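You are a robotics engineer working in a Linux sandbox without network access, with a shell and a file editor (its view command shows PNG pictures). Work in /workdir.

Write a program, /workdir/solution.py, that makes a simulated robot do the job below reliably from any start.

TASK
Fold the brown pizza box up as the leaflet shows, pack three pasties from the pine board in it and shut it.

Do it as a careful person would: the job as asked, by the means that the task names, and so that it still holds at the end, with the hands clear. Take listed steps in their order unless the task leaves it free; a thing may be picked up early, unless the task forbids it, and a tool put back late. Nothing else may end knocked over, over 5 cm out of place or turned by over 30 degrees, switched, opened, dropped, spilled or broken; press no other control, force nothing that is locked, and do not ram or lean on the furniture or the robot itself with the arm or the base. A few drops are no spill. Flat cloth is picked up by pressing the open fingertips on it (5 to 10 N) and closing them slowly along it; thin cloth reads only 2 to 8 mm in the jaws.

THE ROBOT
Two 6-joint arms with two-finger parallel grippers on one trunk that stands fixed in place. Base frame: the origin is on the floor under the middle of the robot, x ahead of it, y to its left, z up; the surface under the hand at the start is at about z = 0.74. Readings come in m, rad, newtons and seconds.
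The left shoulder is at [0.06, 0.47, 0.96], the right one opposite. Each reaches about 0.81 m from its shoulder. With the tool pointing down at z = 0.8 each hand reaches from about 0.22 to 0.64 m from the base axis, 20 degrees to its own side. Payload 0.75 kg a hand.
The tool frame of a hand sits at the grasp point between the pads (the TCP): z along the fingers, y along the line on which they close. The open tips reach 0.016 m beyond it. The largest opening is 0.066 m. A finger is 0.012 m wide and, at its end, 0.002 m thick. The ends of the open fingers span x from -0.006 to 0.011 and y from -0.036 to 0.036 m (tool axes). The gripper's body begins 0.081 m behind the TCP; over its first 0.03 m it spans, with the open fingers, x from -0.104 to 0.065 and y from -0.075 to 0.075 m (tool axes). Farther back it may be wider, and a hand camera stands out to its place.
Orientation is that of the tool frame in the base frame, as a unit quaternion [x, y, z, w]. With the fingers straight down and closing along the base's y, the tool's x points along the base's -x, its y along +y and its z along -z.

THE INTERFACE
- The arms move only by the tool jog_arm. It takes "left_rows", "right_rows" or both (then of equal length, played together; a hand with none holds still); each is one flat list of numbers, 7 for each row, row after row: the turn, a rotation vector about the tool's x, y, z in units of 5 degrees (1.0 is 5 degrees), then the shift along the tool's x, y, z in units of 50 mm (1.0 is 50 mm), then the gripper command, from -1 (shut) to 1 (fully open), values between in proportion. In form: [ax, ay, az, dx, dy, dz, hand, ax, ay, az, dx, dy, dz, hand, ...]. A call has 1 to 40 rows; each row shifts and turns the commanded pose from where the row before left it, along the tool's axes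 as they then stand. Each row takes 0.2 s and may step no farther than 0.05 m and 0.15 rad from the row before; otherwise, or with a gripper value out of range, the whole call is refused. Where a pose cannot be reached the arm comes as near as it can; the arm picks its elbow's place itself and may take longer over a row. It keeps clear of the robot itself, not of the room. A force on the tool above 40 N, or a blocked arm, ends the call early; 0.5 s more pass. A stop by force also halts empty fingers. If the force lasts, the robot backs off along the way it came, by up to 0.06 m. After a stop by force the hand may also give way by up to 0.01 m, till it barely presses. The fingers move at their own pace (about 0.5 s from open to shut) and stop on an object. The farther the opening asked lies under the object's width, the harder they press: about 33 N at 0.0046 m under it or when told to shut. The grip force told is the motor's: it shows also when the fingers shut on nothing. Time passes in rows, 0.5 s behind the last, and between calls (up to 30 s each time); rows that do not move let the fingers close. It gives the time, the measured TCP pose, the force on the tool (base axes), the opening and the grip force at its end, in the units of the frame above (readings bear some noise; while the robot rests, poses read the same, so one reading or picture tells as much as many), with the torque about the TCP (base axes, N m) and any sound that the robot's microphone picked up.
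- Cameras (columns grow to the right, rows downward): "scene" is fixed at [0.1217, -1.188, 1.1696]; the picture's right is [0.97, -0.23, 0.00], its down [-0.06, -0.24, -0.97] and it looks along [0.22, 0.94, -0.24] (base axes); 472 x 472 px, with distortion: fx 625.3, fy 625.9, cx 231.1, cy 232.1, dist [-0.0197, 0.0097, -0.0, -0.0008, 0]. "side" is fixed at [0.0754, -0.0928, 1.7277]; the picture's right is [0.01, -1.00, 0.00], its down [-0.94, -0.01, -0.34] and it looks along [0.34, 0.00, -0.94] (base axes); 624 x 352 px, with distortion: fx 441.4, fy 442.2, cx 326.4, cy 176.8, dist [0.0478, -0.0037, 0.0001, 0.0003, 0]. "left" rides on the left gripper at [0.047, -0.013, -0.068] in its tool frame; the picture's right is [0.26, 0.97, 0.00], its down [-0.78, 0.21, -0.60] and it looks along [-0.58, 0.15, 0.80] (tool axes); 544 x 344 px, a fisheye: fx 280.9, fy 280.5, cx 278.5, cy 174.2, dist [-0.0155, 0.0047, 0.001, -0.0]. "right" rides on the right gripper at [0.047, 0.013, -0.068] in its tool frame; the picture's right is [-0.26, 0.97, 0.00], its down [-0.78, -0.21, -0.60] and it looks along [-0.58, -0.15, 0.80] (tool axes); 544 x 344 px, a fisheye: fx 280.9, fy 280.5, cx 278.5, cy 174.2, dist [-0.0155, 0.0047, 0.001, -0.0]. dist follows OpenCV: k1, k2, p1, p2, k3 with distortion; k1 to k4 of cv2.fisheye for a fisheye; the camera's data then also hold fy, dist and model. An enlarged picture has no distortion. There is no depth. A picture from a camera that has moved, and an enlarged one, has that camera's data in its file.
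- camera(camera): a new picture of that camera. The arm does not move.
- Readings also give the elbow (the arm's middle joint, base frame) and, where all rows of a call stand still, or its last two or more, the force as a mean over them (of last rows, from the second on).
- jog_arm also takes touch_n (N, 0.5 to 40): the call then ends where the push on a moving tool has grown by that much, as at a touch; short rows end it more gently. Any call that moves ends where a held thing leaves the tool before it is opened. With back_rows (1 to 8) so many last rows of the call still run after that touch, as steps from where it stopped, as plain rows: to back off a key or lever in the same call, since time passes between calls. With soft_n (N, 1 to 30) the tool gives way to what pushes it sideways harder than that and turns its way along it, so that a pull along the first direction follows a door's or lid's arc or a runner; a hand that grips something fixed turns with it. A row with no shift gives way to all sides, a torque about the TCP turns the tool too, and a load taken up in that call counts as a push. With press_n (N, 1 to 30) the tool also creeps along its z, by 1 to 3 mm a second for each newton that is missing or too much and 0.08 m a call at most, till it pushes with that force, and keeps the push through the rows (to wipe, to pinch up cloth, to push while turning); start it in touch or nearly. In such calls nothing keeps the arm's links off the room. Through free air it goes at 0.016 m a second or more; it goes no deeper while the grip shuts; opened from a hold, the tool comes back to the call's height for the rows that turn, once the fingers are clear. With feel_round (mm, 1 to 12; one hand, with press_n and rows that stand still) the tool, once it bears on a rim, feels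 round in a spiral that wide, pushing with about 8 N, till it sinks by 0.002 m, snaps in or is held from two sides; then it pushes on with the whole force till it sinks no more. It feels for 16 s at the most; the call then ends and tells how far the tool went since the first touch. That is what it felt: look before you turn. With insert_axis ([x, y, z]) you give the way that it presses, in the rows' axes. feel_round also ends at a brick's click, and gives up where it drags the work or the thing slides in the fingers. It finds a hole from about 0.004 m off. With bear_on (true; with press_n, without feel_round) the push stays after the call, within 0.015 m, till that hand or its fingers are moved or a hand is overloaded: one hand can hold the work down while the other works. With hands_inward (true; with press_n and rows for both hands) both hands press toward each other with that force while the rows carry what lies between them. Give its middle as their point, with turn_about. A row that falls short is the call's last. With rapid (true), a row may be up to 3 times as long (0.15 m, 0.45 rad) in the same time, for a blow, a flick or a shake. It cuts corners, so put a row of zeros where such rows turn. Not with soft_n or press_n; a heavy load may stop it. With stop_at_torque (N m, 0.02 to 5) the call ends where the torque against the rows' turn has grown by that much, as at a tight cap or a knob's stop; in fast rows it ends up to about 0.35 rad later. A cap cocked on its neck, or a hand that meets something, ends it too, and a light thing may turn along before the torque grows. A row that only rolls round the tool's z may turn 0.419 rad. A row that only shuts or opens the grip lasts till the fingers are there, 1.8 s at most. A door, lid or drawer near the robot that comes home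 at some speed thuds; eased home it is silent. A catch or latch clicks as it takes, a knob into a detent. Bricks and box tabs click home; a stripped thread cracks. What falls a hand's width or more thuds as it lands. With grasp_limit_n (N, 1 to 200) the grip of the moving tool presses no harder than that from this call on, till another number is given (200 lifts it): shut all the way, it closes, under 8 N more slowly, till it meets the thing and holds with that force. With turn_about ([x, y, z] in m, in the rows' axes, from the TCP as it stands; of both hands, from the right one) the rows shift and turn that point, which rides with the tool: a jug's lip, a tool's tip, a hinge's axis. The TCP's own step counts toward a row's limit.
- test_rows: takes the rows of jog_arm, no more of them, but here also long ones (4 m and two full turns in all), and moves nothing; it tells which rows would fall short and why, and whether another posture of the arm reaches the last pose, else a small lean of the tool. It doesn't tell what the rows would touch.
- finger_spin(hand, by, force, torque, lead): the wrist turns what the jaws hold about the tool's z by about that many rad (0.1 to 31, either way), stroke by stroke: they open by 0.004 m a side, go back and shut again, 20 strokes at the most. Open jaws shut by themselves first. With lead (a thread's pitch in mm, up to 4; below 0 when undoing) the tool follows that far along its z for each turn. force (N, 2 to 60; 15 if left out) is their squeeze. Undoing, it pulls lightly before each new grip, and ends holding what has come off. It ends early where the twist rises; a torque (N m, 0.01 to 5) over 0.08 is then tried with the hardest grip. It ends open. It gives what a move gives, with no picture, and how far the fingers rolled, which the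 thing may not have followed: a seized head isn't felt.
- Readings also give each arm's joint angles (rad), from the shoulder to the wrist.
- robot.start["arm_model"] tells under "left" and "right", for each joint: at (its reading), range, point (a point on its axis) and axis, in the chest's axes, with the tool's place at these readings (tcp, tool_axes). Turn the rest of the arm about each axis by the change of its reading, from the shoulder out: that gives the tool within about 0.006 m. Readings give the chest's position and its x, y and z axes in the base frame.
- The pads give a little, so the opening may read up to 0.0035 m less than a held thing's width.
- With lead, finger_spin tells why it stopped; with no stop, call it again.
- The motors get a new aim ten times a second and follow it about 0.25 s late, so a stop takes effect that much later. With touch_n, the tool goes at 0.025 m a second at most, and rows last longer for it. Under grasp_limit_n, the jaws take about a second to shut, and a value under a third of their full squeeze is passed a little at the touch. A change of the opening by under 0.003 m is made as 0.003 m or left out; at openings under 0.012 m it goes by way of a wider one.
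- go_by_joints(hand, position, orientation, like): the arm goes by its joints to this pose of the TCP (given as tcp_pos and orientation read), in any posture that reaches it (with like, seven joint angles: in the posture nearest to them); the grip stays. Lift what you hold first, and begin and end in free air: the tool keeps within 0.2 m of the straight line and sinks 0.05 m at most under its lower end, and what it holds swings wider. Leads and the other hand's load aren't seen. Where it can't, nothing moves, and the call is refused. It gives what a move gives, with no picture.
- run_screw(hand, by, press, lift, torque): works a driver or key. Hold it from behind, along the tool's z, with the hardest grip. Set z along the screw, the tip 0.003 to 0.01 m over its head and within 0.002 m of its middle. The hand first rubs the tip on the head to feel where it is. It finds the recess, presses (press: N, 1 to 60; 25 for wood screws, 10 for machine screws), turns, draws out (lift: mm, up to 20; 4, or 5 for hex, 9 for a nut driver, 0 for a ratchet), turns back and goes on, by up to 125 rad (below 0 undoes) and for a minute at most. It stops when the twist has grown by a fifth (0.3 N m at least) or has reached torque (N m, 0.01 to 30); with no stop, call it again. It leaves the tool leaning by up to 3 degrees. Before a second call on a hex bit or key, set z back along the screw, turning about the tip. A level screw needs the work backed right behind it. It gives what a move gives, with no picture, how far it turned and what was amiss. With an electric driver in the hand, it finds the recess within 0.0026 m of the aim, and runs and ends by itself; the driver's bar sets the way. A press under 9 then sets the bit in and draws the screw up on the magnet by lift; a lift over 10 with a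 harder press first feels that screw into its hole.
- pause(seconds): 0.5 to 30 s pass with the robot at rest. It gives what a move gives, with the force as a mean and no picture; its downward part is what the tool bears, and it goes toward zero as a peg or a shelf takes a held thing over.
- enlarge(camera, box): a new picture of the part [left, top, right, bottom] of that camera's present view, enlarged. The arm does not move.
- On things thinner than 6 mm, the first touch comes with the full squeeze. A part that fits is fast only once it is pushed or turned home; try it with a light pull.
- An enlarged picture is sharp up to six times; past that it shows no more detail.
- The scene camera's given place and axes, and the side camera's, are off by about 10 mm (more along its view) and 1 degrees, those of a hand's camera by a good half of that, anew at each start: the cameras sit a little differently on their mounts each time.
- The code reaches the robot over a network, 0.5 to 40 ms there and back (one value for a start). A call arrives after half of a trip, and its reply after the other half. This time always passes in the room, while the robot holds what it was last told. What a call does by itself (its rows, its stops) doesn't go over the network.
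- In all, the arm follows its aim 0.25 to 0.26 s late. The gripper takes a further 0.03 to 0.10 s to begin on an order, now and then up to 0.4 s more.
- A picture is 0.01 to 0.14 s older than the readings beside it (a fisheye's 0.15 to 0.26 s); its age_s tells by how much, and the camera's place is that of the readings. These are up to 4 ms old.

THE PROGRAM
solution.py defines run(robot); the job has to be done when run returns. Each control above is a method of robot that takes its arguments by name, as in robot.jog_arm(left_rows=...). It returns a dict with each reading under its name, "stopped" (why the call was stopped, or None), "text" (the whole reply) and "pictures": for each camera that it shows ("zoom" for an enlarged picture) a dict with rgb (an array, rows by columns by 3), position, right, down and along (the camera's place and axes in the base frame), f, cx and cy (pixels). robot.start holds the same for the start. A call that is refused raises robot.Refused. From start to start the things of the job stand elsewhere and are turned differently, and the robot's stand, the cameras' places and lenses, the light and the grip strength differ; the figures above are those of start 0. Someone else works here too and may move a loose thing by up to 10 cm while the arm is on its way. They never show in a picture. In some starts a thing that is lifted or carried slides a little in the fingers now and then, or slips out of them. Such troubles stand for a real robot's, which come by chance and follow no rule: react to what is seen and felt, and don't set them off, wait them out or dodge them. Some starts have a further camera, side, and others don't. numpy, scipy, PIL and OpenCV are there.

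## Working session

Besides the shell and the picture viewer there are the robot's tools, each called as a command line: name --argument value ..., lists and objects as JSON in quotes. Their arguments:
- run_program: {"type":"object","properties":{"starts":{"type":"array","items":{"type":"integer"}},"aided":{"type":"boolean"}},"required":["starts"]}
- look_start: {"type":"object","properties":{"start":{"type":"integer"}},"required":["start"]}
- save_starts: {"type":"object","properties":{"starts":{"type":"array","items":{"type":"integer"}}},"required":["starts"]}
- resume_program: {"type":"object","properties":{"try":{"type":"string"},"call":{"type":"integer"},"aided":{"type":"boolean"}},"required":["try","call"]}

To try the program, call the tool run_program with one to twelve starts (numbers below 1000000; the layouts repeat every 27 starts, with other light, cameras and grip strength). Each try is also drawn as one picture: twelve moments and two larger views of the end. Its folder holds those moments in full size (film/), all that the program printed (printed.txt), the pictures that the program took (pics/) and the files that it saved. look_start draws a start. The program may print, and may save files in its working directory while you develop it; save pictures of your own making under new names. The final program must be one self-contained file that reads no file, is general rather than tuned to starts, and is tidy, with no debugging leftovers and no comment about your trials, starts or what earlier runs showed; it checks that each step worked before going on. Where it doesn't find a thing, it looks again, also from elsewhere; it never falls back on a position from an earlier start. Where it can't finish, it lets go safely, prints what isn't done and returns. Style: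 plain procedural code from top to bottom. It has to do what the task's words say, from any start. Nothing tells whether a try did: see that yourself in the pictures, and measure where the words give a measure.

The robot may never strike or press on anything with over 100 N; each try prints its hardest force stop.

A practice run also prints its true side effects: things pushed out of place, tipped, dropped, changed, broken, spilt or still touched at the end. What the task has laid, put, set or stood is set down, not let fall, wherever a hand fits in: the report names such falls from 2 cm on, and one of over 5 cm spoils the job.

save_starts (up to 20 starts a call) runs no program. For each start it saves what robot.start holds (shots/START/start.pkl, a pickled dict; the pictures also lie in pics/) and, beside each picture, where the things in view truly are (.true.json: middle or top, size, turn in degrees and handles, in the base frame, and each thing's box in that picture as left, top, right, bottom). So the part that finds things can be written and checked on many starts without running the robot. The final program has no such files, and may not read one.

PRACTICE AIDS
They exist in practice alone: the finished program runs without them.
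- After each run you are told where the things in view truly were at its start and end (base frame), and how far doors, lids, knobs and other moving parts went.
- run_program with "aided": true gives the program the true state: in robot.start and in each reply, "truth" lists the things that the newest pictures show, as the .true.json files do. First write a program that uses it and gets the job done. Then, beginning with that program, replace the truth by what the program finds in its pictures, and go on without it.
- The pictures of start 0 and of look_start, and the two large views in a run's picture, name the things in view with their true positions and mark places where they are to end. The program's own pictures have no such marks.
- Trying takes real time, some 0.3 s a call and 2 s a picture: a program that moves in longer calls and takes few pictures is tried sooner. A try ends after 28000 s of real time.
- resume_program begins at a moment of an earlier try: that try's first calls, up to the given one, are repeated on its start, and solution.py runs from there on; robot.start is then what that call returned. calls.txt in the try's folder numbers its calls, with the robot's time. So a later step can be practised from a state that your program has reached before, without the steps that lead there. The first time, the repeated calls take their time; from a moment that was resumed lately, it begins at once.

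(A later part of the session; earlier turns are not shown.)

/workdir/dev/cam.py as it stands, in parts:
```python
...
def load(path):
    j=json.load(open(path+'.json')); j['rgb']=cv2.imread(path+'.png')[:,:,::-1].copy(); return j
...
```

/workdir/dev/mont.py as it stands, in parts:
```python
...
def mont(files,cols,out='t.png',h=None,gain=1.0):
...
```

View /workdir/t.png

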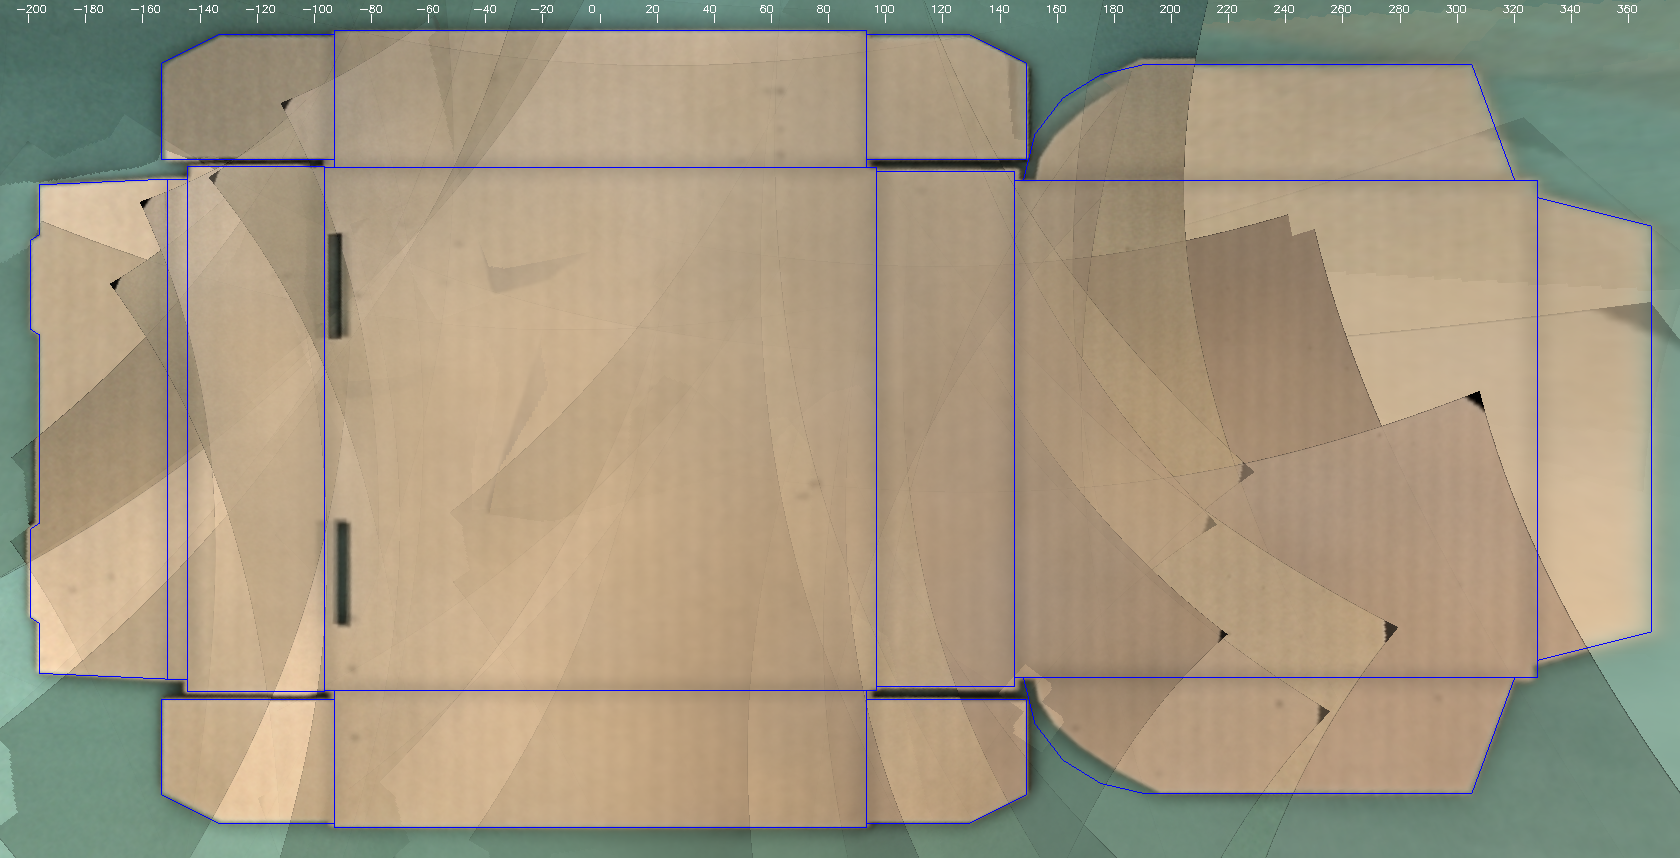

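```bash
cd /workdir; ls; ls dev runs; cat dev/x.py; cat dev/kin.py; cat dev/reach.py
```

```text
dev
leaf.png
m_scene0.png
m_scene1.png
m_scene2.png
m_side0.png
m_side1.png
m_side2.png
pics
runs
shots
solution.py
start0
summ.py
t.png
tops0.png
tops1.png
dev:
__pycache__
cal1.py
cal12.pkl
cal2.py
cal8.pkl
cam.py
geo.py
kin.py
lg.py
mont.py
mosaic.py
reach.py
sysid.py
sysid2.py
sysid3.py
tops.py
true_poses.npy
vis.py
x.py

runs:
003_start7
004_start8
005_start8
006_start8
007_start8
008_start8
009_start8
010_start8
011_start12
011_start8
012_start8
013_start8
014_start8
015_start8
016_start8
017_start8
018_start8
019_start8
020_start8
021_start8
022_start8
023_start8
024_start8
025_start12
025_start8
# experiment helpers
import numpy as np, time, pickle, os, copy, sys
sys.path.insert(0,'/workdir/dev')
from scipy.spatial.transform import Rotation as Rot
from kin import *
np.set_printoptions(linewidth=200,suppress=True,precision=1)
S={}; A={}
H=('left','right')
KP=np.array([50,265,227,20,50,10.])
def Rz(a): return Rot.from_euler('z',a,degrees=True).as_matrix()
def Rx(a): return Rot.from_euler('x',a,degrees=True).as_matrix()
def Ry(a): return Rot.from_euler('y',a,degrees=True).as_matrix()
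DOWN=np.diag([-1.,1,-1])
def meas(h):
    r=S['r']; return np.array(r[h+'_tcp_pos']),Rot.from_quat(r[h+'_orientation']).as_matrix()
def qmeas(h): return ik(h,*meas(h),np.array(S['r'][h+'_joint angles'])[J6])[0]
def init(robot,resume=None):
    S['robot']=robot; S['r']=robot.start; S['log']=[]; S['n']=0
    if resume:
        st=pickle.load(open('/workdir/shots/%d/start.pkl'%(int(resume[0].split('start')[1].split('_')[0])),'rb'))
        L=pickle.load(open('/workdir/runs/%s/log.pkl'%resume[0],'rb'))
        e=[e for e in L if e['n']<=resume[1]][-1]; A.update(copy.deepcopy(e['A'])); S['n']=resume[1]; S['log']=[x for x in L if x['n']<=resume[1]]
        S['r']=dict(e['r'],**robot.start); S['cams']=st['pictures']; load_arm(st); return
    load_arm(robot.start); S['cams']=robot.start['pictures']
    for h in H:
        p,R=meas(h); q=qmeas(h)
        A[h]=dict(p=p,R=R,q=q,z=np.zeros(6),bias=np.zeros(6),F=np.zeros(3),g=1.0,cmd=None)
        A[h]['cmd']=(p,DOWN); A[h]['bias']=ik(h,p,DOWN,q)[0]-q-ff(h,q,np.zeros(6),np.zeros(3))
def ff(h,q,z,F):
    p,R,J,pt=fk(h,q,True); rr=np.hypot(*(pt[4,:2]-pt[1,:2]))-0.45; re=np.hypot(*(pt[4,:2]-pt[2,:2]))-0.25
    band=np.array([1.8,13+26*rr,6.5+10*re,2.5,2.5,2.5])*1e-3
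    sag=np.array([0,-19-50*rr,-7-40*re,0,0,0])*1e-3
    return z*band+sag+J[:3].T@F/KP
def go(left=None,right=None,v=0.025,w=0.11,hold=0,learn=0,**kw):
    """each hand: list of dict(p,R,g,F); waypoints are synchronised"""
    W={h:p for h,p in (('left',left),('right',right)) if p}
    n=max(len(p) for p in W.values())
    cur={h:copy.deepcopy(A[h]) for h in W}; rows={h:[] for h in W}; states={h:[] for h in W}
    for i in range(n):
        tg={h:{**{k:cur[h][k] for k in 'pRgF'},**p[min(i,len(p)-1)]} for h,p in W.items()}
        k=max(1,*[int(np.ceil(max(np.linalg.norm(tg[h]['p']-cur[h]['p'])/v,Rot.from_matrix(cur[h]['R'].T@tg[h]['R']).magnitude()/w,tg[h].get('n',1))-1e-9)) for h in W])
        a0={h:dict(cur[h]) for h in W}
        for j in range(k):
            t=(j+1)/k; new={}
            for h in W:
                a=dict(cur[h]); b=a0[h]; c=tg[h]
                a['p']=b['p']+t*(c['p']-b['p']); a['R']=b['R']@Rot.from_rotvec(t*Rot.from_matrix(b['R'].T@c['R']).as_rotvec()).as_matrix()
                a['g']=b['g']+t*(c['g']-b['g']); a['F']=b['F']+t*(np.array(c['F'],float)-b['F'])
                q,err=ik(h,a['p'],a['R'],a['q'])
                if err>1e-4 or (q<ARM[h]['lim'][:,0]).any() or (q>ARM[h]['lim'][:,1]).any(): raise ValueError(f"{h} cannot reach {a['p']*1000} {q} {err}")
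                a['z']=np.clip(a['z']+(q-a['q'])/0.001,-1,1); a['q']=q
                a['cmd']=fk(h,q+ff(h,q,a['z'],a['F'])+a['bias'])[:2]; new[h]=a
            st={h:(Rot.from_matrix(cur[h]['cmd'][1].T@new[h]['cmd'][1]).as_rotvec(),new[h]['cmd'][0]-cur[h]['cmd'][0]) for h in W}
            m=max(int(np.ceil(max(np.linalg.norm(st[h][0])/0.148,np.linalg.norm(st[h][1])/0.049,1e-9))) for h in W)
            for h in W:
                p,R=cur[h]['cmd']
                for _ in range(m):
                    rows[h].append([*(st[h][0]/m/np.radians(5)),*(R.T@st[h][1]/m/0.05),float(np.clip(new[h]['g'],-1,1))])
                    p=p+st[h][1]/m; R=R@Rot.from_rotvec(st[h][0]/m).as_matrix(); states[h].append(dict(new[h],cmd=(p,R)))
                cur[h]=new[h]
    for h in W:
        rows[h]+=[[0]*6+[rows[h][-1][6]]]*hold; states[h]+=[cur[h]]*hold
    N=len(next(iter(rows.values())))
    for a in range(0,N,40):
        r=S['robot'].jog_arm(**{h+'_rows':[float(x) for q in rows[h][a:a+40] for x in q] for h in W},**kw)
        S['r']=r; S['n']+=1
        for h in W: A[h]=states[h][min(a+40,N)-1]
        if learn and a+40>=N:
            for h in W: A[h]['bias']=A[h]['bias']+learn*(A[h]['q']-qmeas(h))
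        S['log'].append(dict(r={k:x for k,x in r.items() if k!='pictures'},A=copy.deepcopy(A),n=S['n']))
        pickle.dump(S['log'],open('log.pkl','wb'))
        extra=[l for l in r['text'].split('\n') if not l.startswith(('left_','right_','chest','time_s','left joints allow','right joints allow','stops so far'))]
        if extra: print('  !!',extra)
        if r['stopped']:
            for h in W:
                p,R=meas(h); A[h]=dict(A[h],p=p,R=R,q=qmeas(h),F=np.zeros(3),cmd=(p,R))
            S['log'][-1]['A']=copy.deepcopy(A); pickle.dump(S['log'],open('log.pkl','wb'))
            raise RuntimeError(r['stopped'])
    return r
def truth():
    return {(t['name'][16:] or 'base') if 'pizza' in t['name'] else t['name']:t for t in S['r'].get('truth',[])}
def pic(c):
    r=S['robot'].camera(camera=c); S['n']+=1; S['r']=dict(S['r'],truth=r.get('truth',[])); return r['pictures'][c]
def proj(p,P):
    q=np.array([p['right'],p['down'],p['along']])@(np.array(P)-p['position']); return np.array([p['cx']+p['f']*q[0]/q[2],p['cy']+p['f']*q[1]/q[2]]),q[2]
def zoom(c,P,size):
    p=S['cams'][c]
    (x,y),d=proj(p,P); h,w=p['rgb'].shape[:2]; s=size/2*p['f']/d; sx=s*w/h
    x=np.clip(x,sx,w-sx); y=np.clip(y,s,h-s)
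    r=S['robot'].enlarge(camera=c,box=[int(max(0,x-sx)),int(max(0,y-s)),int(min(w,x+sx)),int(min(h,y+s))]); S['n']+=1; S['r']=dict(S['r'],truth=r.get('truth',[]))
    return r['pictures']['zoom']
def setbox(x,y,yaw): S['box']=(np.array([x,y,0.74]),Rz(yaw))
def B(u,v,z): return S['box'][0]+S['box'][1]@np.array([u,v,z])/1000
def wp(p,Rb,w,f=0,F=(0,0,0),n=1):
    """waypoint: fingertip f (-1,0,1 along tool y) at box point p (mm), opening w (mm), pushing with F (box axes)"""
    R=S['box'][1]@Rb
    return dict(p=B(*p)-R@np.array([0.0025,f*w/2000,0.016]),R=R,g=w/33-1,F=S['box'][1]@np.array(F,float),n=n)
def tip(h,f=0):
    p,R=meas(h); return np.round(S['box'][1].T@(p+R@np.array([0.0025,f*S['r'][h+'_width']/2,0.016])-S['box'][0])*1000,1)
def sh(tag,h,f,*parts):
    T=truth(); o=f"{S['n']} {tag} {tip(h,f)} F{np.array(S['r'][h+'_force']).round().astype(int)} w{S['r'][h+'_width']*1e3:.0f}"
    for n in parts:
        if n=='base' and n in T: o+=f" b{(np.array(T[n]['centre'])*1e3).astype(int)} {T[n]['yaw']:.0f} t{T[n]['tilt']}"
        else: o+=f" {T[n]['now'] if n in T else '?'}"
    print(o)
import numpy as np, pickle
from scipy.spatial.transform import Rotation as Rot
J6=[0,1,3,4,5,6]
ARM={}
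def load_arm(start):
    for h,m in start['arm_model'].items():
        ax=np.array(m['axis'])[J6]; ax/=np.linalg.norm(ax,axis=1)[:,None]
        U,_,Vt=np.linalg.svd(np.array(m['tool_axes']).T)
        c=np.array([0,0,0.96])
        ARM[h]=dict(at=np.array(m['at'])[J6],lim=np.array(m['range'])[J6],pt=np.array(m['point'])[J6]+c,ax=ax,p=np.array(m['tcp'])+c,R=U@Vt)
def rod(a,t):
    K=np.array([[0,-a[2],a[1]],[a[2],0,-a[0]],[-a[1],a[0],0]]); return np.eye(3)+np.sin(t)*K+(1-np.cos(t))*K@K
def fk(h,q,full=False):
    A=ARM[h]; R=np.eye(3); t=np.zeros(3); ax=[]; pt=[]
    for i in range(6):
        ax.append(R@A['ax'][i]); pt.append(R@A['pt'][i]+t)
        Ri=rod(A['ax'][i],q[i]-A['at'][i]); t=t+R@(A['pt'][i]-Ri@A['pt'][i]); R=R@Ri
    p=R@A['p']+t; ax=np.array(ax); pt=np.array(pt)
    J=np.vstack([np.cross(ax,p-pt).T,ax.T])
    return (p,R@A['R'],J,pt) if full else (p,R@A['R'],J)
def ik(h,p,R,q):
    q=np.array(q,float)
    for i in range(60):
        p0,R0,J=fk(h,q); e=np.r_[p-p0,Rot.from_matrix(R@R0.T).as_rotvec()]
        if np.abs(e).max()<1e-6: break
        d=np.linalg.solve(J.T@J+1e-6*np.eye(6),J.T@e); q=q+d*min(1,0.3/np.abs(d).max())
    return q,np.abs(e).max()
exec(open('/workdir/dev/x.py').read())
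load_arm(pickle.load(open('/workdir/shots/8/start.pkl','rb')))
def ok(h,p,R,w=66,f=0):
    s=1 if h=='left' else -1
    tcp=np.array(p)-R@np.array([0.0025,f*w/2000,0.016])
    wr=tcp-R[:,2]*0.23
    best=None
    for q6 in (-1.5,0,1.5):
        q0=np.array([np.arctan2(wr[1]-s*0.47,wr[0]-0.06)+s*np.pi/2,0.5,1.0,0,1.4,q6]); q0[0]=s*0.7
        q,e=ik(h,tcp,R,q0)
        if e<1e-4:
            q[5]=(q[5]+np.pi)%(2*np.pi)-np.pi
            m=np.minimum(q-ARM[h]['lim'][:,0],ARM[h]['lim'][:,1]-q)
            if best is None or m.min()>best[0]: best=(m.min(),q)
    return best
if __name__=='__main__':
    print(ARM['right']['lim'].T.round(2).tolist())
    for x in (0.48,0.505,0.53):
      for y in (-0.065,-0.11):
        for tilt in (10,20,30,40):
            o=f'{x} {y} t{tilt}: '
            for lean in (15,25,35,45):
                R=Ry(tilt)@Rx(lean)@Rz(90)@DOWN
                b=ok('right',(x,y,0.741),R,66,-1)
                o+=f"  l{lean} "+('  --  ' if b is None else f"{b[0]:.2f}/{b[1][1]:.2f},{b[1][2]:.2f}")
            print(o)
```

```bash
cd /workdir; cat dev/vis.py; cat dev/cal2.py; cat dev/lg.py; cat dev/mont.py; cat solution.py
```

```text
import numpy as np, cv2
from scipy.spatial.transform import Rotation as Rot
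from scipy import ndimage
TABLE=0.74
def mirror(pts): return [(-u,v) for u,v in pts]
def both(pts): return pts+mirror(pts)[::-1]
def blank():
    P={'base':(None,None,None,both([(91.5,-96.5),(91.5,96.5)]))}
    P['front']=('base',(0,-96.5),(-1,0),both([(92,-144.5),(92,-96.5)]))
    P['top']=('front',(0,-144.5),(-1,0),both([(87.5,-151.4),(87.5,-144.5)]))
    P['inner']=('top',(0,-151.4),(-1,0),both([(33,-196.5),(35,-199.5),(66,-199.5),(68,-196.5),(85.5,-196.5),(87.5,-151.4)]))
    P['back']=('base',(0,96.5),(1,0),both([(90,96.5),(90,144.8)]))
    P['lid']=('back',(0,144.8),(1,0),both([(87,144.8),(87,328)]))
    P['flap']=('lid',(0,328),(1,0),both([(81,328),(71,368)]))
    for s,n in ((-1,'near'),(1,'far')):
        m=(lambda p:p) if s>0 else mirror
        P[n]=('base',(s*91.5,0),(0,-s),m([(91.5,-93.2),(139.5,-93.2),(139.5,93.2),(91.5,93.2)]))
        P[n+' front ear']=(n,(0,-93.2),(-1,0),m([(94.5,-93.2),(94.5,-153.5),(128,-153.5),(138,-133.5),(138,-93.2)]))
        P[n+' back ear']=(n,(0,93.2),(1,0),m([(94.5,93.2),(94.5,149),(128,149),(138,129),(138,93.2)]))
        P[n+' wing']=('lid',(s*87,0),(0,-s),m([(87,148),(103,152),(116,162),(124,175),(127.5,190),(127.5,305),(87,320)]))
    return P
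PANELS=blank()
def turn(axis,deg): return Rot.from_rotvec(np.radians(deg)*np.asarray(axis,float)).as_matrix()
def frames(ang):
    F={}
    for n,(par,pt,ax,_) in PANELS.items():
        if par is None: F[n]=(np.eye(3),np.zeros(3)); continue
        R=turn((*ax,0),ang.get(n,0)); c=np.array([*pt,1.5]); Rp,tp=F[par]
        F[n]=(Rp@R,Rp@(c-R@c)+tp)
    return F
def samples(step=5.):
    pts=[];tan=[];ids=[]
    for i,(n,(_,_,_,o)) in enumerate(PANELS.items()):
        o=np.array(o,float)
        for a,b in zip(o,np.roll(o,-1,0)):
            L=np.linalg.norm(b-a); k=max(1,int(round(L/step)))
            for t in (np.arange(k)+.5)/k: pts.append(a+t*(b-a)); tan.append((b-a)/L); ids.append(i)
    return np.array(pts),np.array(tan),np.array(ids)
PTS,TAN,IDS=samples()
def place(box,pts,ids):
    """flat-blank points (mm) -> base frame (m)"""
    F=list(frames(box).values()); R=np.array([f[0] for f in F])[ids]; t=np.array([f[1] for f in F])[ids]
    return (np.einsum('nij,nj->ni',R,pts)+t)@turn((0,0,1),box['yaw']).T/1000+[box['x'],box['y'],TABLE]
def project(p,Rc,pc,P):
    q=(P-pc)@Rc; d=p.get('dist'); f=p['f']; fy=p.get('fy',f)
    if p.get('model')=='fisheye':
        r=np.hypot(q[:,0],q[:,1]); th=np.arctan2(r,q[:,2]); t2=np.minimum(th,1.5)**2
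        s=th*(1+t2*(d[0]+t2*(d[1]+t2*(d[2]+t2*d[3]))))/np.maximum(r,1e-9); x,y=q[:,0]*s,q[:,1]*s
    else:
        z=np.maximum(q[:,2],1e-3); x,y=q[:,0]/z,q[:,1]/z
        if d is not None:
            r2=np.minimum(x*x+y*y,1.); k=1+r2*(d[0]+r2*(d[1]+r2*d[4]))
            x,y=x*k+2*d[2]*x*y+d[3]*(r2+2*x*x),y*k+d[2]*(r2+2*y*y)+2*d[3]*x*y
    return np.stack([p['cx']+f*x,p['cy']+fy*y],-1)
def campose(p):
    U,_,Vt=np.linalg.svd(np.array([p['right'],p['down'],p['along']],float).T); return U@Vt,np.array(p['position'],float)
def colours(p):
    im=cv2.GaussianBlur(p['rgb'].astype(np.float32),(0,0),0.7); R,G,B=im[...,0]+4,im[...,1]+4,im[...,2]+4
    c=np.log(R/G); d=np.log(G/B)
    green=np.clip((-c-0.08)/0.1,0,1)*np.clip((d+0.12)/0.08,0,1)*np.clip((G-22)/12,0,1)
    card=np.clip((c-0.03)/0.06,0,1)*np.clip((d-0.06)/0.08,0,1)*np.clip((R-40)/20,0,1)
    return card,green,R-0.93*G
def render(p,Rc,pc,box):
    h,w=p['rgb'].shape[:2]; m=np.zeros((h,w),np.uint8)
    for z in (0,3):
        q=project(p,Rc,pc,place(box,np.c_[OUT,np.full(len(OUT),z)],OID))
        for i in range(len(PANELS)): cv2.fillPoly(m,[np.round(np.clip(q[OID==i],-4000,4000)*8).astype(np.int32)],1,shift=3)
    return cv2.morphologyEx(m,cv2.MORPH_CLOSE,np.ones((3,3),np.uint8))
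def outline():
    pts=[];ids=[]
    for i,(n,(_,_,_,o)) in enumerate(PANELS.items()):
        o=np.array(o,float)
        for a,b in zip(o,np.roll(o,-1,0)):
            k=max(1,int(np.linalg.norm(b-a)/8))
            for t in np.arange(k)/k: pts.append(a+t*(b-a)); ids.append(i)
    return np.array(pts),np.array(ids)
OUT,OID=outline()
def at(im,q): return ndimage.map_coordinates(im,[q[...,1],q[...,0]],order=1,mode='constant',cval=0)
def silhouette(p,Rc,pc,box):
    m=render(p,Rc,pc,box).astype(np.float32); h,w=m.shape
    lo,hi=[np.c_[PTS,np.full(len(PTS),z)] for z in (0,3)]
    a,b=[project(p,Rc,pc,place(box,x,IDS)) for x in (lo,hi)]
    t=project(p,Rc,pc,place(box,hi+np.c_[TAN,np.zeros(len(TAN))],IDS))-b; L=np.linalg.norm(t,axis=1)
    n=np.c_[t[:,1],-t[:,0]]/np.maximum(L,1e-6)[:,None]; mid=(a+b)/2; half=np.abs(((a-b)*n).sum(1))[:,None]/2
    e1,e2=[np.maximum(at(m,mid+s*n*(half+2)),at(m,mid+s*n*(half+4))) for s in (1,-1)]
    n=n*np.where(e1<e2,1,-1)[:,None]; top=((b-a)*n).sum(1)>0
    q=np.where(top[:,None],b,a)
    k=(np.minimum(e1,e2)<0.1)&(q[:,0]>5)&(q[:,0]<w-6)&(q[:,1]>5)&(q[:,1]<h-6)&(L>0.05)
    return np.where(top[:,None],hi,lo)[k],IDS[k],q[k],n[k],L[k]
def search(col,q,n,reach):
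    s=np.arange(-reach-4,reach+4.1,1.0); Q=q[:,None]+s[None,:,None]*n[:,None]
    card,green,mix=[at(c,Q) for c in col]
    sc=np.minimum(np.maximum(card[:,:-8]+card[:,1:-7],card[:,1:-7]+card[:,2:-6]),green[:,6:-2]+green[:,7:-1])/2
    drop=mix[:,3:-5]-mix[:,5:-3]; full=np.maximum(mix[:,1:-7]-mix[:,7:-1],8)
    val=(sc>0.6)*np.clip(drop,0,None)*np.exp(-0.5*(s[4:-4]/reach)**2)
    j=np.argmax(val,1); i=np.arange(len(q)); jj=np.clip(j,1,val.shape[1]-2)
    l,c,r=drop[i,jj-1],drop[i,jj],drop[i,jj+1]
    off=s[4:-4][jj]+np.clip(0.5*(l-r)/np.minimum(l-2*c+r,-1e-3),-1,1)
    return off,val[i,j]>2.5
def fit_cam(p,box,reaches=(40,30,20,12,8,5,3,3),sig=(0.012,0.08)):
    R0,p0=campose(p); col=colours(p); x=np.zeros(6); sg=np.repeat(sig,3)
    def pose(x): return Rot.from_rotvec(x[3:]).as_matrix()@R0,p0+x[:3]
    for reach in reaches:
        pts,ids,q,n,L=silhouette(p,*pose(x),box); off,ok=search(col,q,n,reach)
        P=place(box,pts[ok],ids[ok]); tgt=q[ok]+off[ok,None]*n[ok]; n_=n[ok]
        def res(x): return ((project(p,*pose(x),P)-tgt)*n_).sum(1)
        for _ in range(4):
            r=res(x); J=np.array([(res(x+1e-5*e)-r)/1e-5 for e in np.eye(6)]).T
            c=max(0.7,reach/5); w=1/(1+(r/c)**2)/c**2/4
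            Hs=J.T@(J*w[:,None])+np.diag(1/sg**2); x=x-np.linalg.solve(Hs,J.T@(w*r)+x/sg**2)
    r=res(x)
    return pose(x),dict(n=len(q),ok=int(ok.sum()),inl=int((abs(r)<1.5).sum()),rms=np.sqrt(np.mean(np.minimum(r*r,4))),H=Hs,q=q,tgt=tgt,r=r,pts=pts[ok],ids=ids[ok],nrm=n_,L=L[ok])
def draw(p,info,k=1):
    im=cv2.resize(p['rgb'][:,:,::-1].copy(),None,fx=k,fy=k)
    for q in info['q']: cv2.circle(im,(int(k*(q[0]+.5)),int(k*(q[1]+.5))),1,(255,0,0),-1)
    for q,r in zip(info['tgt'],info['r']): cv2.circle(im,(int(k*(q[0]+.5)),int(k*(q[1]+.5))),1,(0,0,255) if abs(r)>1.5 else (0,255,255),-1)
    return im
import sys,pickle,time; sys.path.insert(0,'dev')
from vis import *
from kin import *
from scipy.optimize import least_squares
np.set_printoptions(linewidth=200,suppress=True,precision=1)
for s in (8,12):
    C=pickle.load(open(f'dev/cal{s}.pkl','rb')); load_arm(C['start'])
    for h in ('right','left'):
        D=[d for d in C['D'] if d['h']==h]
        for d in D:
            r=d['r']; p=np.array(r[h+'_tcp_pos']); R=Rot.from_quat(r[h+'_orientation']).as_matrix()
            d['q']=ik(h,p,R,np.array(r[h+'_joint angles'])[J6])[0]; Rc,pc=campose(d['pic'])
            d['M']=(R.T@Rc,R.T@(pc-p)); d['L']=np.linalg.cholesky(d['fit'][2]['H']).T; d['Rc']=Rc
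            _,_,J,pt=fk(h,d['q'],True); ax=J[3:].T
            cm=[(pt[2],0.6),(pt[4],0.5),(p-0.1*R[:,2],0.9)]
            d['g']=np.array([sum(m*np.cross(c-pt[i],[0,0,-9.8])@ax[i] for k,(c,m) in enumerate(cm) if (k==2 or (k==1 and i<3) or i<2)) for i in range(6)])
        def model(x,d):
            q=d['q']+x[:6]+x[12:18]*d['g']+x[18:24]*d['A']['z']+x[30:36]*np.sign(d['g'])
            p,R,_=fk(h,q); p=p+x[24:27]
            return R@Rot.from_rotvec(x[9:12]).as_matrix()@d['M'][0], p+R@(d['M'][1]+x[6:9])
        def err(x,d):
            R,p=model(x,d); return np.r_[p-d['fit'][1],Rot.from_matrix(R@d['fit'][0].T).as_rotvec()]
        for name,on in (('off+mount',range(12)),('+grav',range(18)),('+backlash',[*range(12),*range(18,24)]),('+gsign',[*range(12),*range(30,36)]),('+base',[*range(12),24,25,26]),('all',[*range(27),*range(30,36)])):
            on=list(on); sg=np.r_[[.05]*6,[.006]*3,[.012]*3,[.01]*6,[.01]*6,[.01]*6,[.01]*6]
            def f(y):
                x=np.zeros(36); x[on]=y
                return np.r_[np.concatenate([np.linalg.solve(np.linalg.cholesky(np.linalg.inv(d['L'].T@d['L'])+np.diag([.0005**2]*3+[.002**2]*3)),err(x,d)) for d in D]),y/sg[on]]
            o=least_squares(f,np.zeros(len(on)),x_scale=0.01); x=np.zeros(36); x[on]=o.x
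            E=np.array([err(x,d) for d in D])
            print(s,h,name,'chi2 %.0f'%(2*o.cost),'rms',np.sqrt((E[:,:3]**2).mean(0))*1e3,np.degrees(np.sqrt((E[:,3:]**2).mean(0))).round(2).tolist())
            if name in('off+mount','all'): print('    dq',np.degrees(x[:6]),'mount',x[6:9]*1e3,np.degrees(x[9:12]),'g',x[12:18]*1e3,'z',x[18:24]*1e3,'b',x[24:27]*1e3,'gs',x[30:]*1e3)
import pickle,sys,glob,numpy as np
run=sorted(glob.glob('runs/%s*'%sys.argv[1]))[-1]
L=pickle.load(open(run+'/log.pkl','rb')); h=sys.argv[2]; part=sys.argv[3]
for e in L[int(sys.argv[4]):int(sys.argv[5]) if len(sys.argv)>5 else None]:
    r=e['r']; T={t['name'][16:]:t for t in r.get('truth',[])}
    print(e['n'],r['time_s'],T.get(part,{}).get('now'),r[h+'_force'],r[h+'_moment'],round(r[h+'_width']*1e3,1),r[h+'_finger_force'])
import sys,glob,cv2,numpy as np
def mont(files,cols,out='t.png',h=None,gain=1.0):
    ims=[cv2.imread(f) for f in files]
    h=h or max(i.shape[0] for i in ims)
    ims=[cv2.resize(i,(int(i.shape[1]*h/i.shape[0]),h),interpolation=cv2.INTER_AREA if i.shape[0]>h else cv2.INTER_CUBIC) for i in ims]
    for i,f in zip(ims,files):
        i[:]=(255*(i/255.)**(1/gain)).astype(np.uint8); cv2.putText(i,f.split('/')[-1][:-4],(4,16),0,0.5,(0,255,255),1)
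    rows=[np.hstack(ims[i:i+cols]) for i in range(0,len(ims),cols)]
    W=max(r.shape[1] for r in rows)
    cv2.imwrite(out,np.vstack([np.pad(r,((0,0),(0,W-r.shape[1]),(0,0))) for r in rows]))
if __name__=='__main__':
    run=sorted(glob.glob('runs/%s*'%sys.argv[1]))[-1] if sys.argv[1]!='last' else sorted(glob.glob('runs/*'))[-1]
    fs=[f for f in sorted(glob.glob(run+'/pics/*%s.png'%sys.argv[2])) if '/000_' not in f]
    if len(sys.argv)>6: fs=eval('fs[%s]'%sys.argv[6])
    mont(fs,int(sys.argv[3]),h=int(sys.argv[4]) if len(sys.argv)>4 else None,gain=float(sys.argv[5]) if len(sys.argv)>5 else 1.3)
exec(open('/workdir/dev/x.py').read())
def run(robot):
    init(robot); c=truth()['base']['centre']; setbox(c[0],c[1],0)
    rng=np.random.default_rng(1); D=[]
    for h in ('right','left'):
        s=1 if h=='left' else -1
        if h=='right': go(left=[wp((-60,330,230),Rx(-10)@DOWN,66)])
        else: go(right=[wp((-60,-330,230),Rx(10)@DOWN,66)])
        k=0
        while k<18:
            roll=rng.choice([0,90,90,90]) if k>3 else 0
            R=Ry(rng.uniform(-30,30))@Rx(-s*rng.uniform(5,40))@Rz(-s*roll+rng.uniform(-25,25))@DOWN
            p=(rng.uniform(-90,110),s*rng.uniform(20,150)+30,rng.uniform(60,140))
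            try: go(**{h:[wp(p,R,66)]},hold=2,v=0.035,w=0.14)
            except ValueError: continue
            k+=1; P=pic(h); D.append(dict(h=h,pic=P,r={a:b for a,b in S['r'].items() if a not in('pictures',)},A=copy.deepcopy(A[h])))
    pickle.dump(dict(D=D,start={a:b for a,b in robot.start.items()}),open('cal.pkl','wb'))
```

View /workdir/leaf.png

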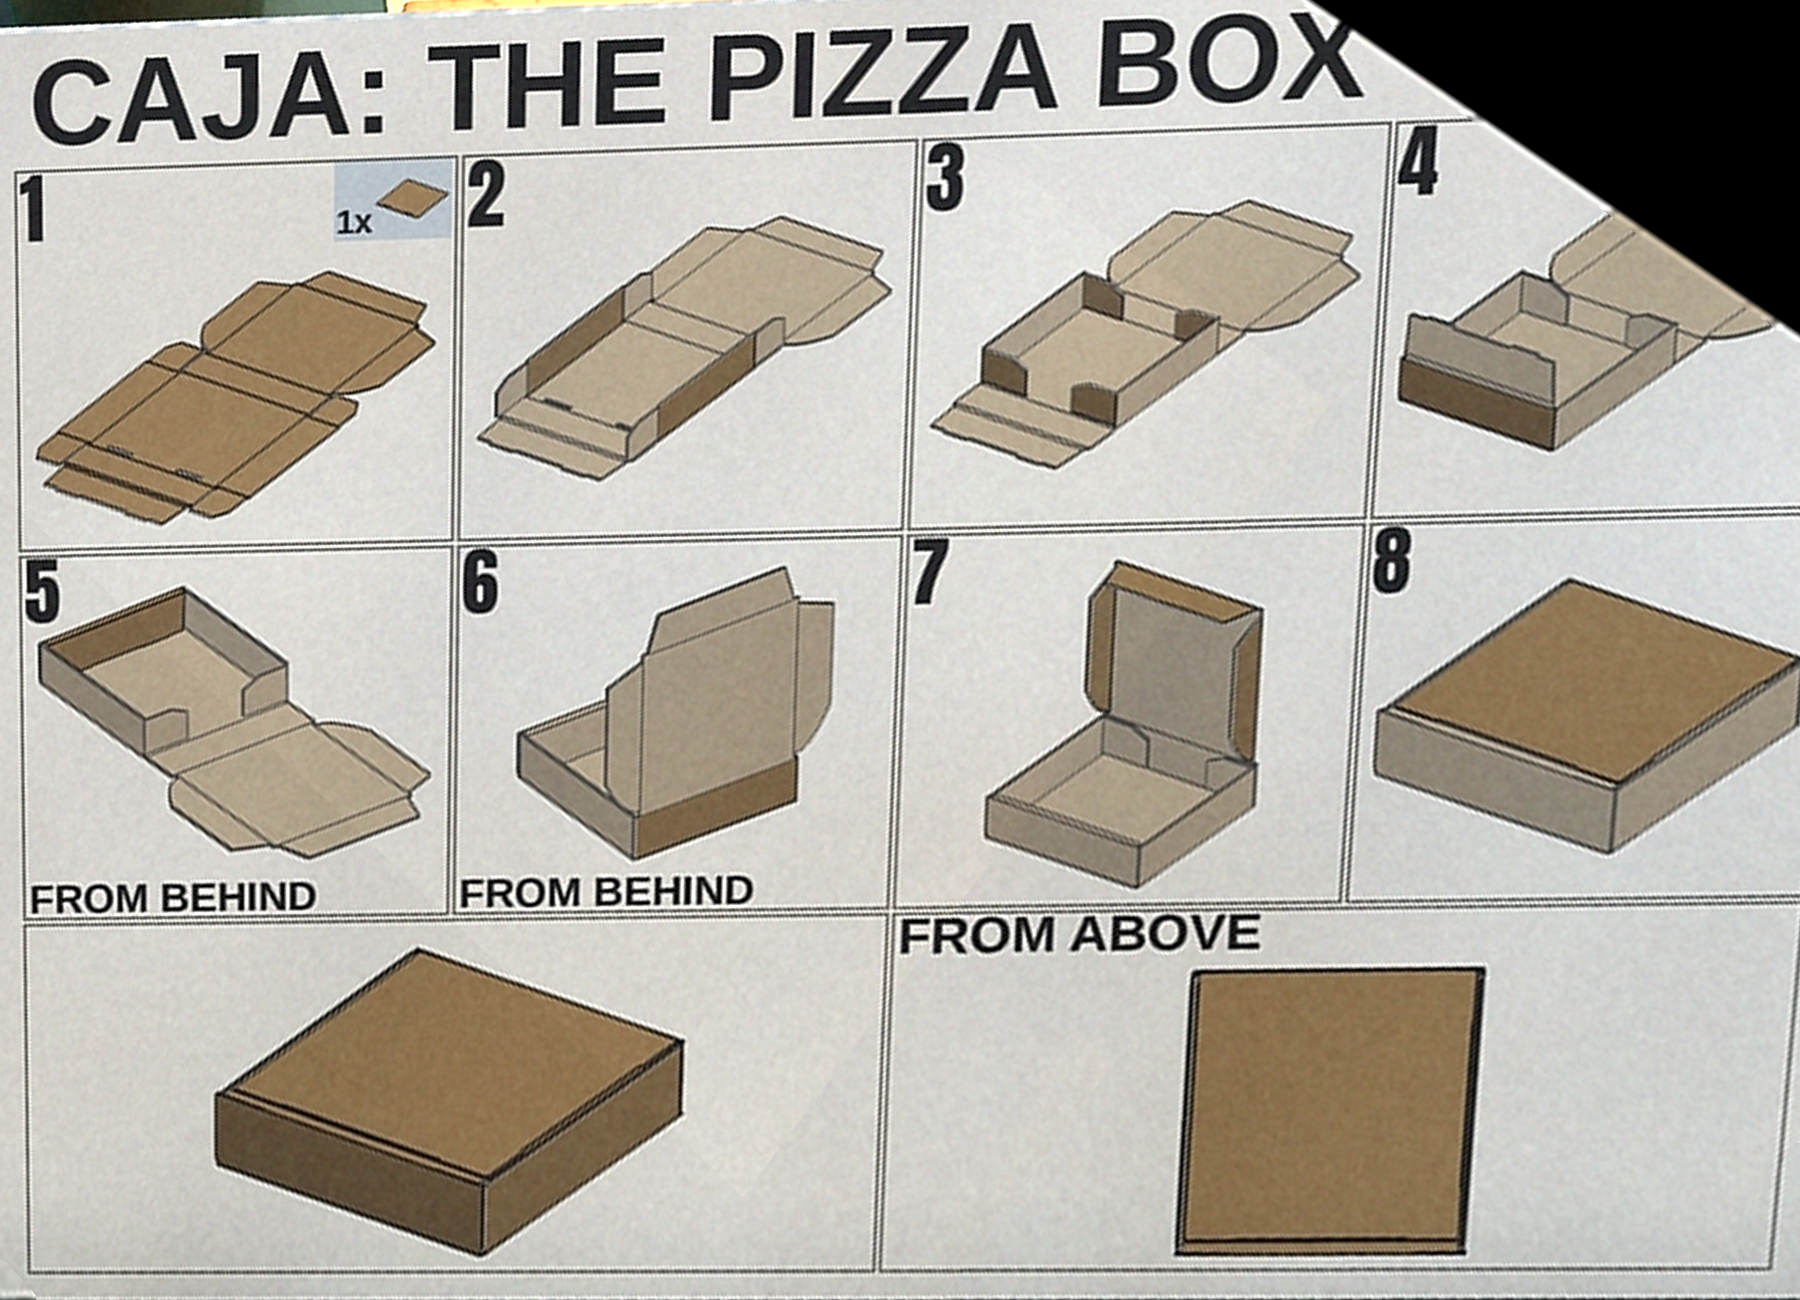

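```bash
cd /workdir; ls shots/8 shots/8/pics; python3 -c "
import sys; sys.path.insert(0,'dev')
from mont import mont
mont(['shots/8/pics/000_side.png','shots/8/pics/000_left.png','shots/8/pics/000_right.png','shots/8/pics/000_scene.png'],2,h=480)
"; python3 -c "
import numpy as np
P=np.load('dev/true_poses.npy'); P[:,2]=np.degrees(P[:,2]); np.set_printoptions(suppress=True,precision=3); print(np.c_[np.arange(27),P].round(3).tolist())"; cat runs/024_start8/solution.py; cat runs/023_start8/solution.py
```

```text
shots/8:
pics
start.pkl

shots/8/pics:
000_left.json
000_left.png
000_left.true.json
000_right.json
000_right.png
000_right.true.json
000_scene.json
000_scene.png
000_scene.true.json
000_side.json
000_side.png
000_side.true.json
[[0.0, 0.374, -0.015, -1.363], [1.0, 0.329, -0.002, -23.426], [2.0, 0.353, 0.025, -19.399], [3.0, 0.464, -0.033, -12.391], [4.0, 0.423, 0.022, 19.226], [5.0, 0.423, 0.028, 23.591], [6.0, 0.399, 0.026, -18.328], [7.0, 0.361, 0.013, -21.635], [8.0, 0.404, 0.031, 1.008], [9.0, 0.42, -0.002, -29.17], [10.0, 0.374, -0.042, -23.905], [11.0, 0.412, -0.026, 37.313], [12.0, 0.407, 0.0, 9.816], [13.0, 0.432, 0.007, 25.87], [14.0, 0.333, -0.034, 8.883], [15.0, 0.402, -0.012, 29.79], [16.0, 0.376, 0.008, -22.067], [17.0, 0.398, 0.023, 17.583], [18.0, 0.384, -0.023, -29.347], [19.0, 0.432, 0.007, -12.195], [20.0, 0.4, 0.013, -12.791], [21.0, 0.42, 0.001, 1.646], [22.0, 0.422, 0.022, 33.634], [23.0, 0.338, -0.041, 13.081], [24.0, 0.438, -0.01, 21.412], [25.0, 0.436, 0.016, 23.304], [26.0, 0.348, 0.008, -1.133]]
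exec(open('/workdir/dev/x.py').read())
def run(robot):
    init(robot,('023_start8',77)); setbox(0.470,0.049,-1)
    def ang(): return truth()['left side']['now']
    def st(tag):
        c=truth()['base']['centre']
        print(S['n'],tag,ang(),np.round(S['r']['right_force']).astype(int),S['r']['right_moment'][1],tip('right',1),np.round((A['right']['cmd'][0]-meas('right')[0])*1e3),round(c[0]*1e3-470),round(c[1]*1e3-49),truth()['base']['tilt'])
    R0=Rx(22)@Rz(90)@DOWN
    def T(t): return Ry(t)@R0      # t>0: hand leans inward
    v=-60
    def on(a,r,F,off=1.5):
        c,s=np.cos(np.radians(a)),np.sin(np.radians(a)); return wp((-87.5-r*c-off*s,v,2+r*s-off*c),T(-20),66,1,F=(F*s,0,F*c))
    pic('side')
    RL=Rx(-25)@Rz(-90)@DOWN
    go(left=[dict(F=np.zeros(3)),wp((-40,80,15),RL,0),wp((0,80,15),RL,0),wp((0,80,4),RL,0),wp((0,80,4),RL,0,F=(0,0,-18),n=3)],v=0.01)
    go(right=[on(55,32,0)],v=0.01); st('start')
    for a in range(70,181,10):
        go(right=[on(a,32,min(8,(a-55)*0.11))],v=0.006); st(a)
    go(right=[on(178,32,18)]); st('press'); pic('right')
    S['r']=robot.pause(seconds=3); S['n']+=1; st('held')
    go(right=[on(a,32,min(6,(a-85)*0.08)) for a in range(170,79,-10)]+[on(70,32,0)],v=0.008); st('rest')
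    S['r']=robot.pause(seconds=25); S['n']+=1; st('later')
exec(open('/workdir/dev/x.py').read())
def run(robot):
    init(robot,('022_start8',43)); setbox(0.464,0.047,-3)
    def ang(): return truth()['left side']['now']
    def W(): return S['r']['right_width']*1000
    def st(tag):
        c=truth()['base']['centre']
        print(S['n'],tag,ang(),f"w{W():.1f}",np.round(S['r']['right_force']).astype(int),S['r']['right_moment'][1],tip('right',1),round(c[0]*1e3-464),round(c[1]*1e3-47),truth()['base']['tilt'])
    R0=Rx(28)@Rz(90)@DOWN
    def T(t): return Ry(t)@R0      # t>0: hand leans inward
    v=-60
    def on(a,r,off=0):
        c,s=np.cos(np.radians(a)),np.sin(np.radians(a)); return (-86.5-r*c-off*s,v,2+r*s-off*c)
    pic('side')
    RL=Rx(-20)@Rz(-90)@DOWN
    go(right=[dict(p=A['right']['p']+[0,0,0.06],g=1)],left=[wp((-40,120,120),RL,0)])
    go(right=[wp((-150,v,40),T(-40),66,1)],left=[wp((-40,80,20),RL,0)],learn=1)
    go(right=[wp((-145,v,6),T(-40),66,1)],left=[wp((-40,80,4),RL,0),wp((-40,80,4),RL,0,F=(0,0,-18),n=3)],v=0.01); st('down')
    go(right=[wp((-122,v,6),T(-40),66,1)],v=0.01); st('under')
    go(right=[wp(on(30,33,2),T(-40),66,1),wp(on(50,30,2),T(-40),66,1,F=(3,0,4))],v=0.01); st('up')
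    go(right=[wp(on(50,25,2),T(-40),20,1,F=(3,0,4)),wp(on(50,20,2),T(-40),2,1,F=(0,0,0))],v=0.01,hold=3,grasp_limit_n=20); st('grip'); pic('right')
    cur=50
    for top,back in ((70,50),(90,50),(110,60),(130,70),(145,80)):
        for a in list(range(cur+10,top,10))+[top]:
            go(right=[wp(on(a,20),T(a-90),0,0)],w=0.08)
            if a>top-15: st(a)
        go(right=[wp(on(top,24),T(top-90),10,0)]+[wp(on(a,24),T(a-90),10,0) for a in range(top-10,back-1,-10)]+[wp(on(back,30),T(back-90),66,0)],w=0.1,hold=2); st('  rest')
        go(right=[wp(on(back,20),T(back-90),0,0)],hold=3); cur=back
```

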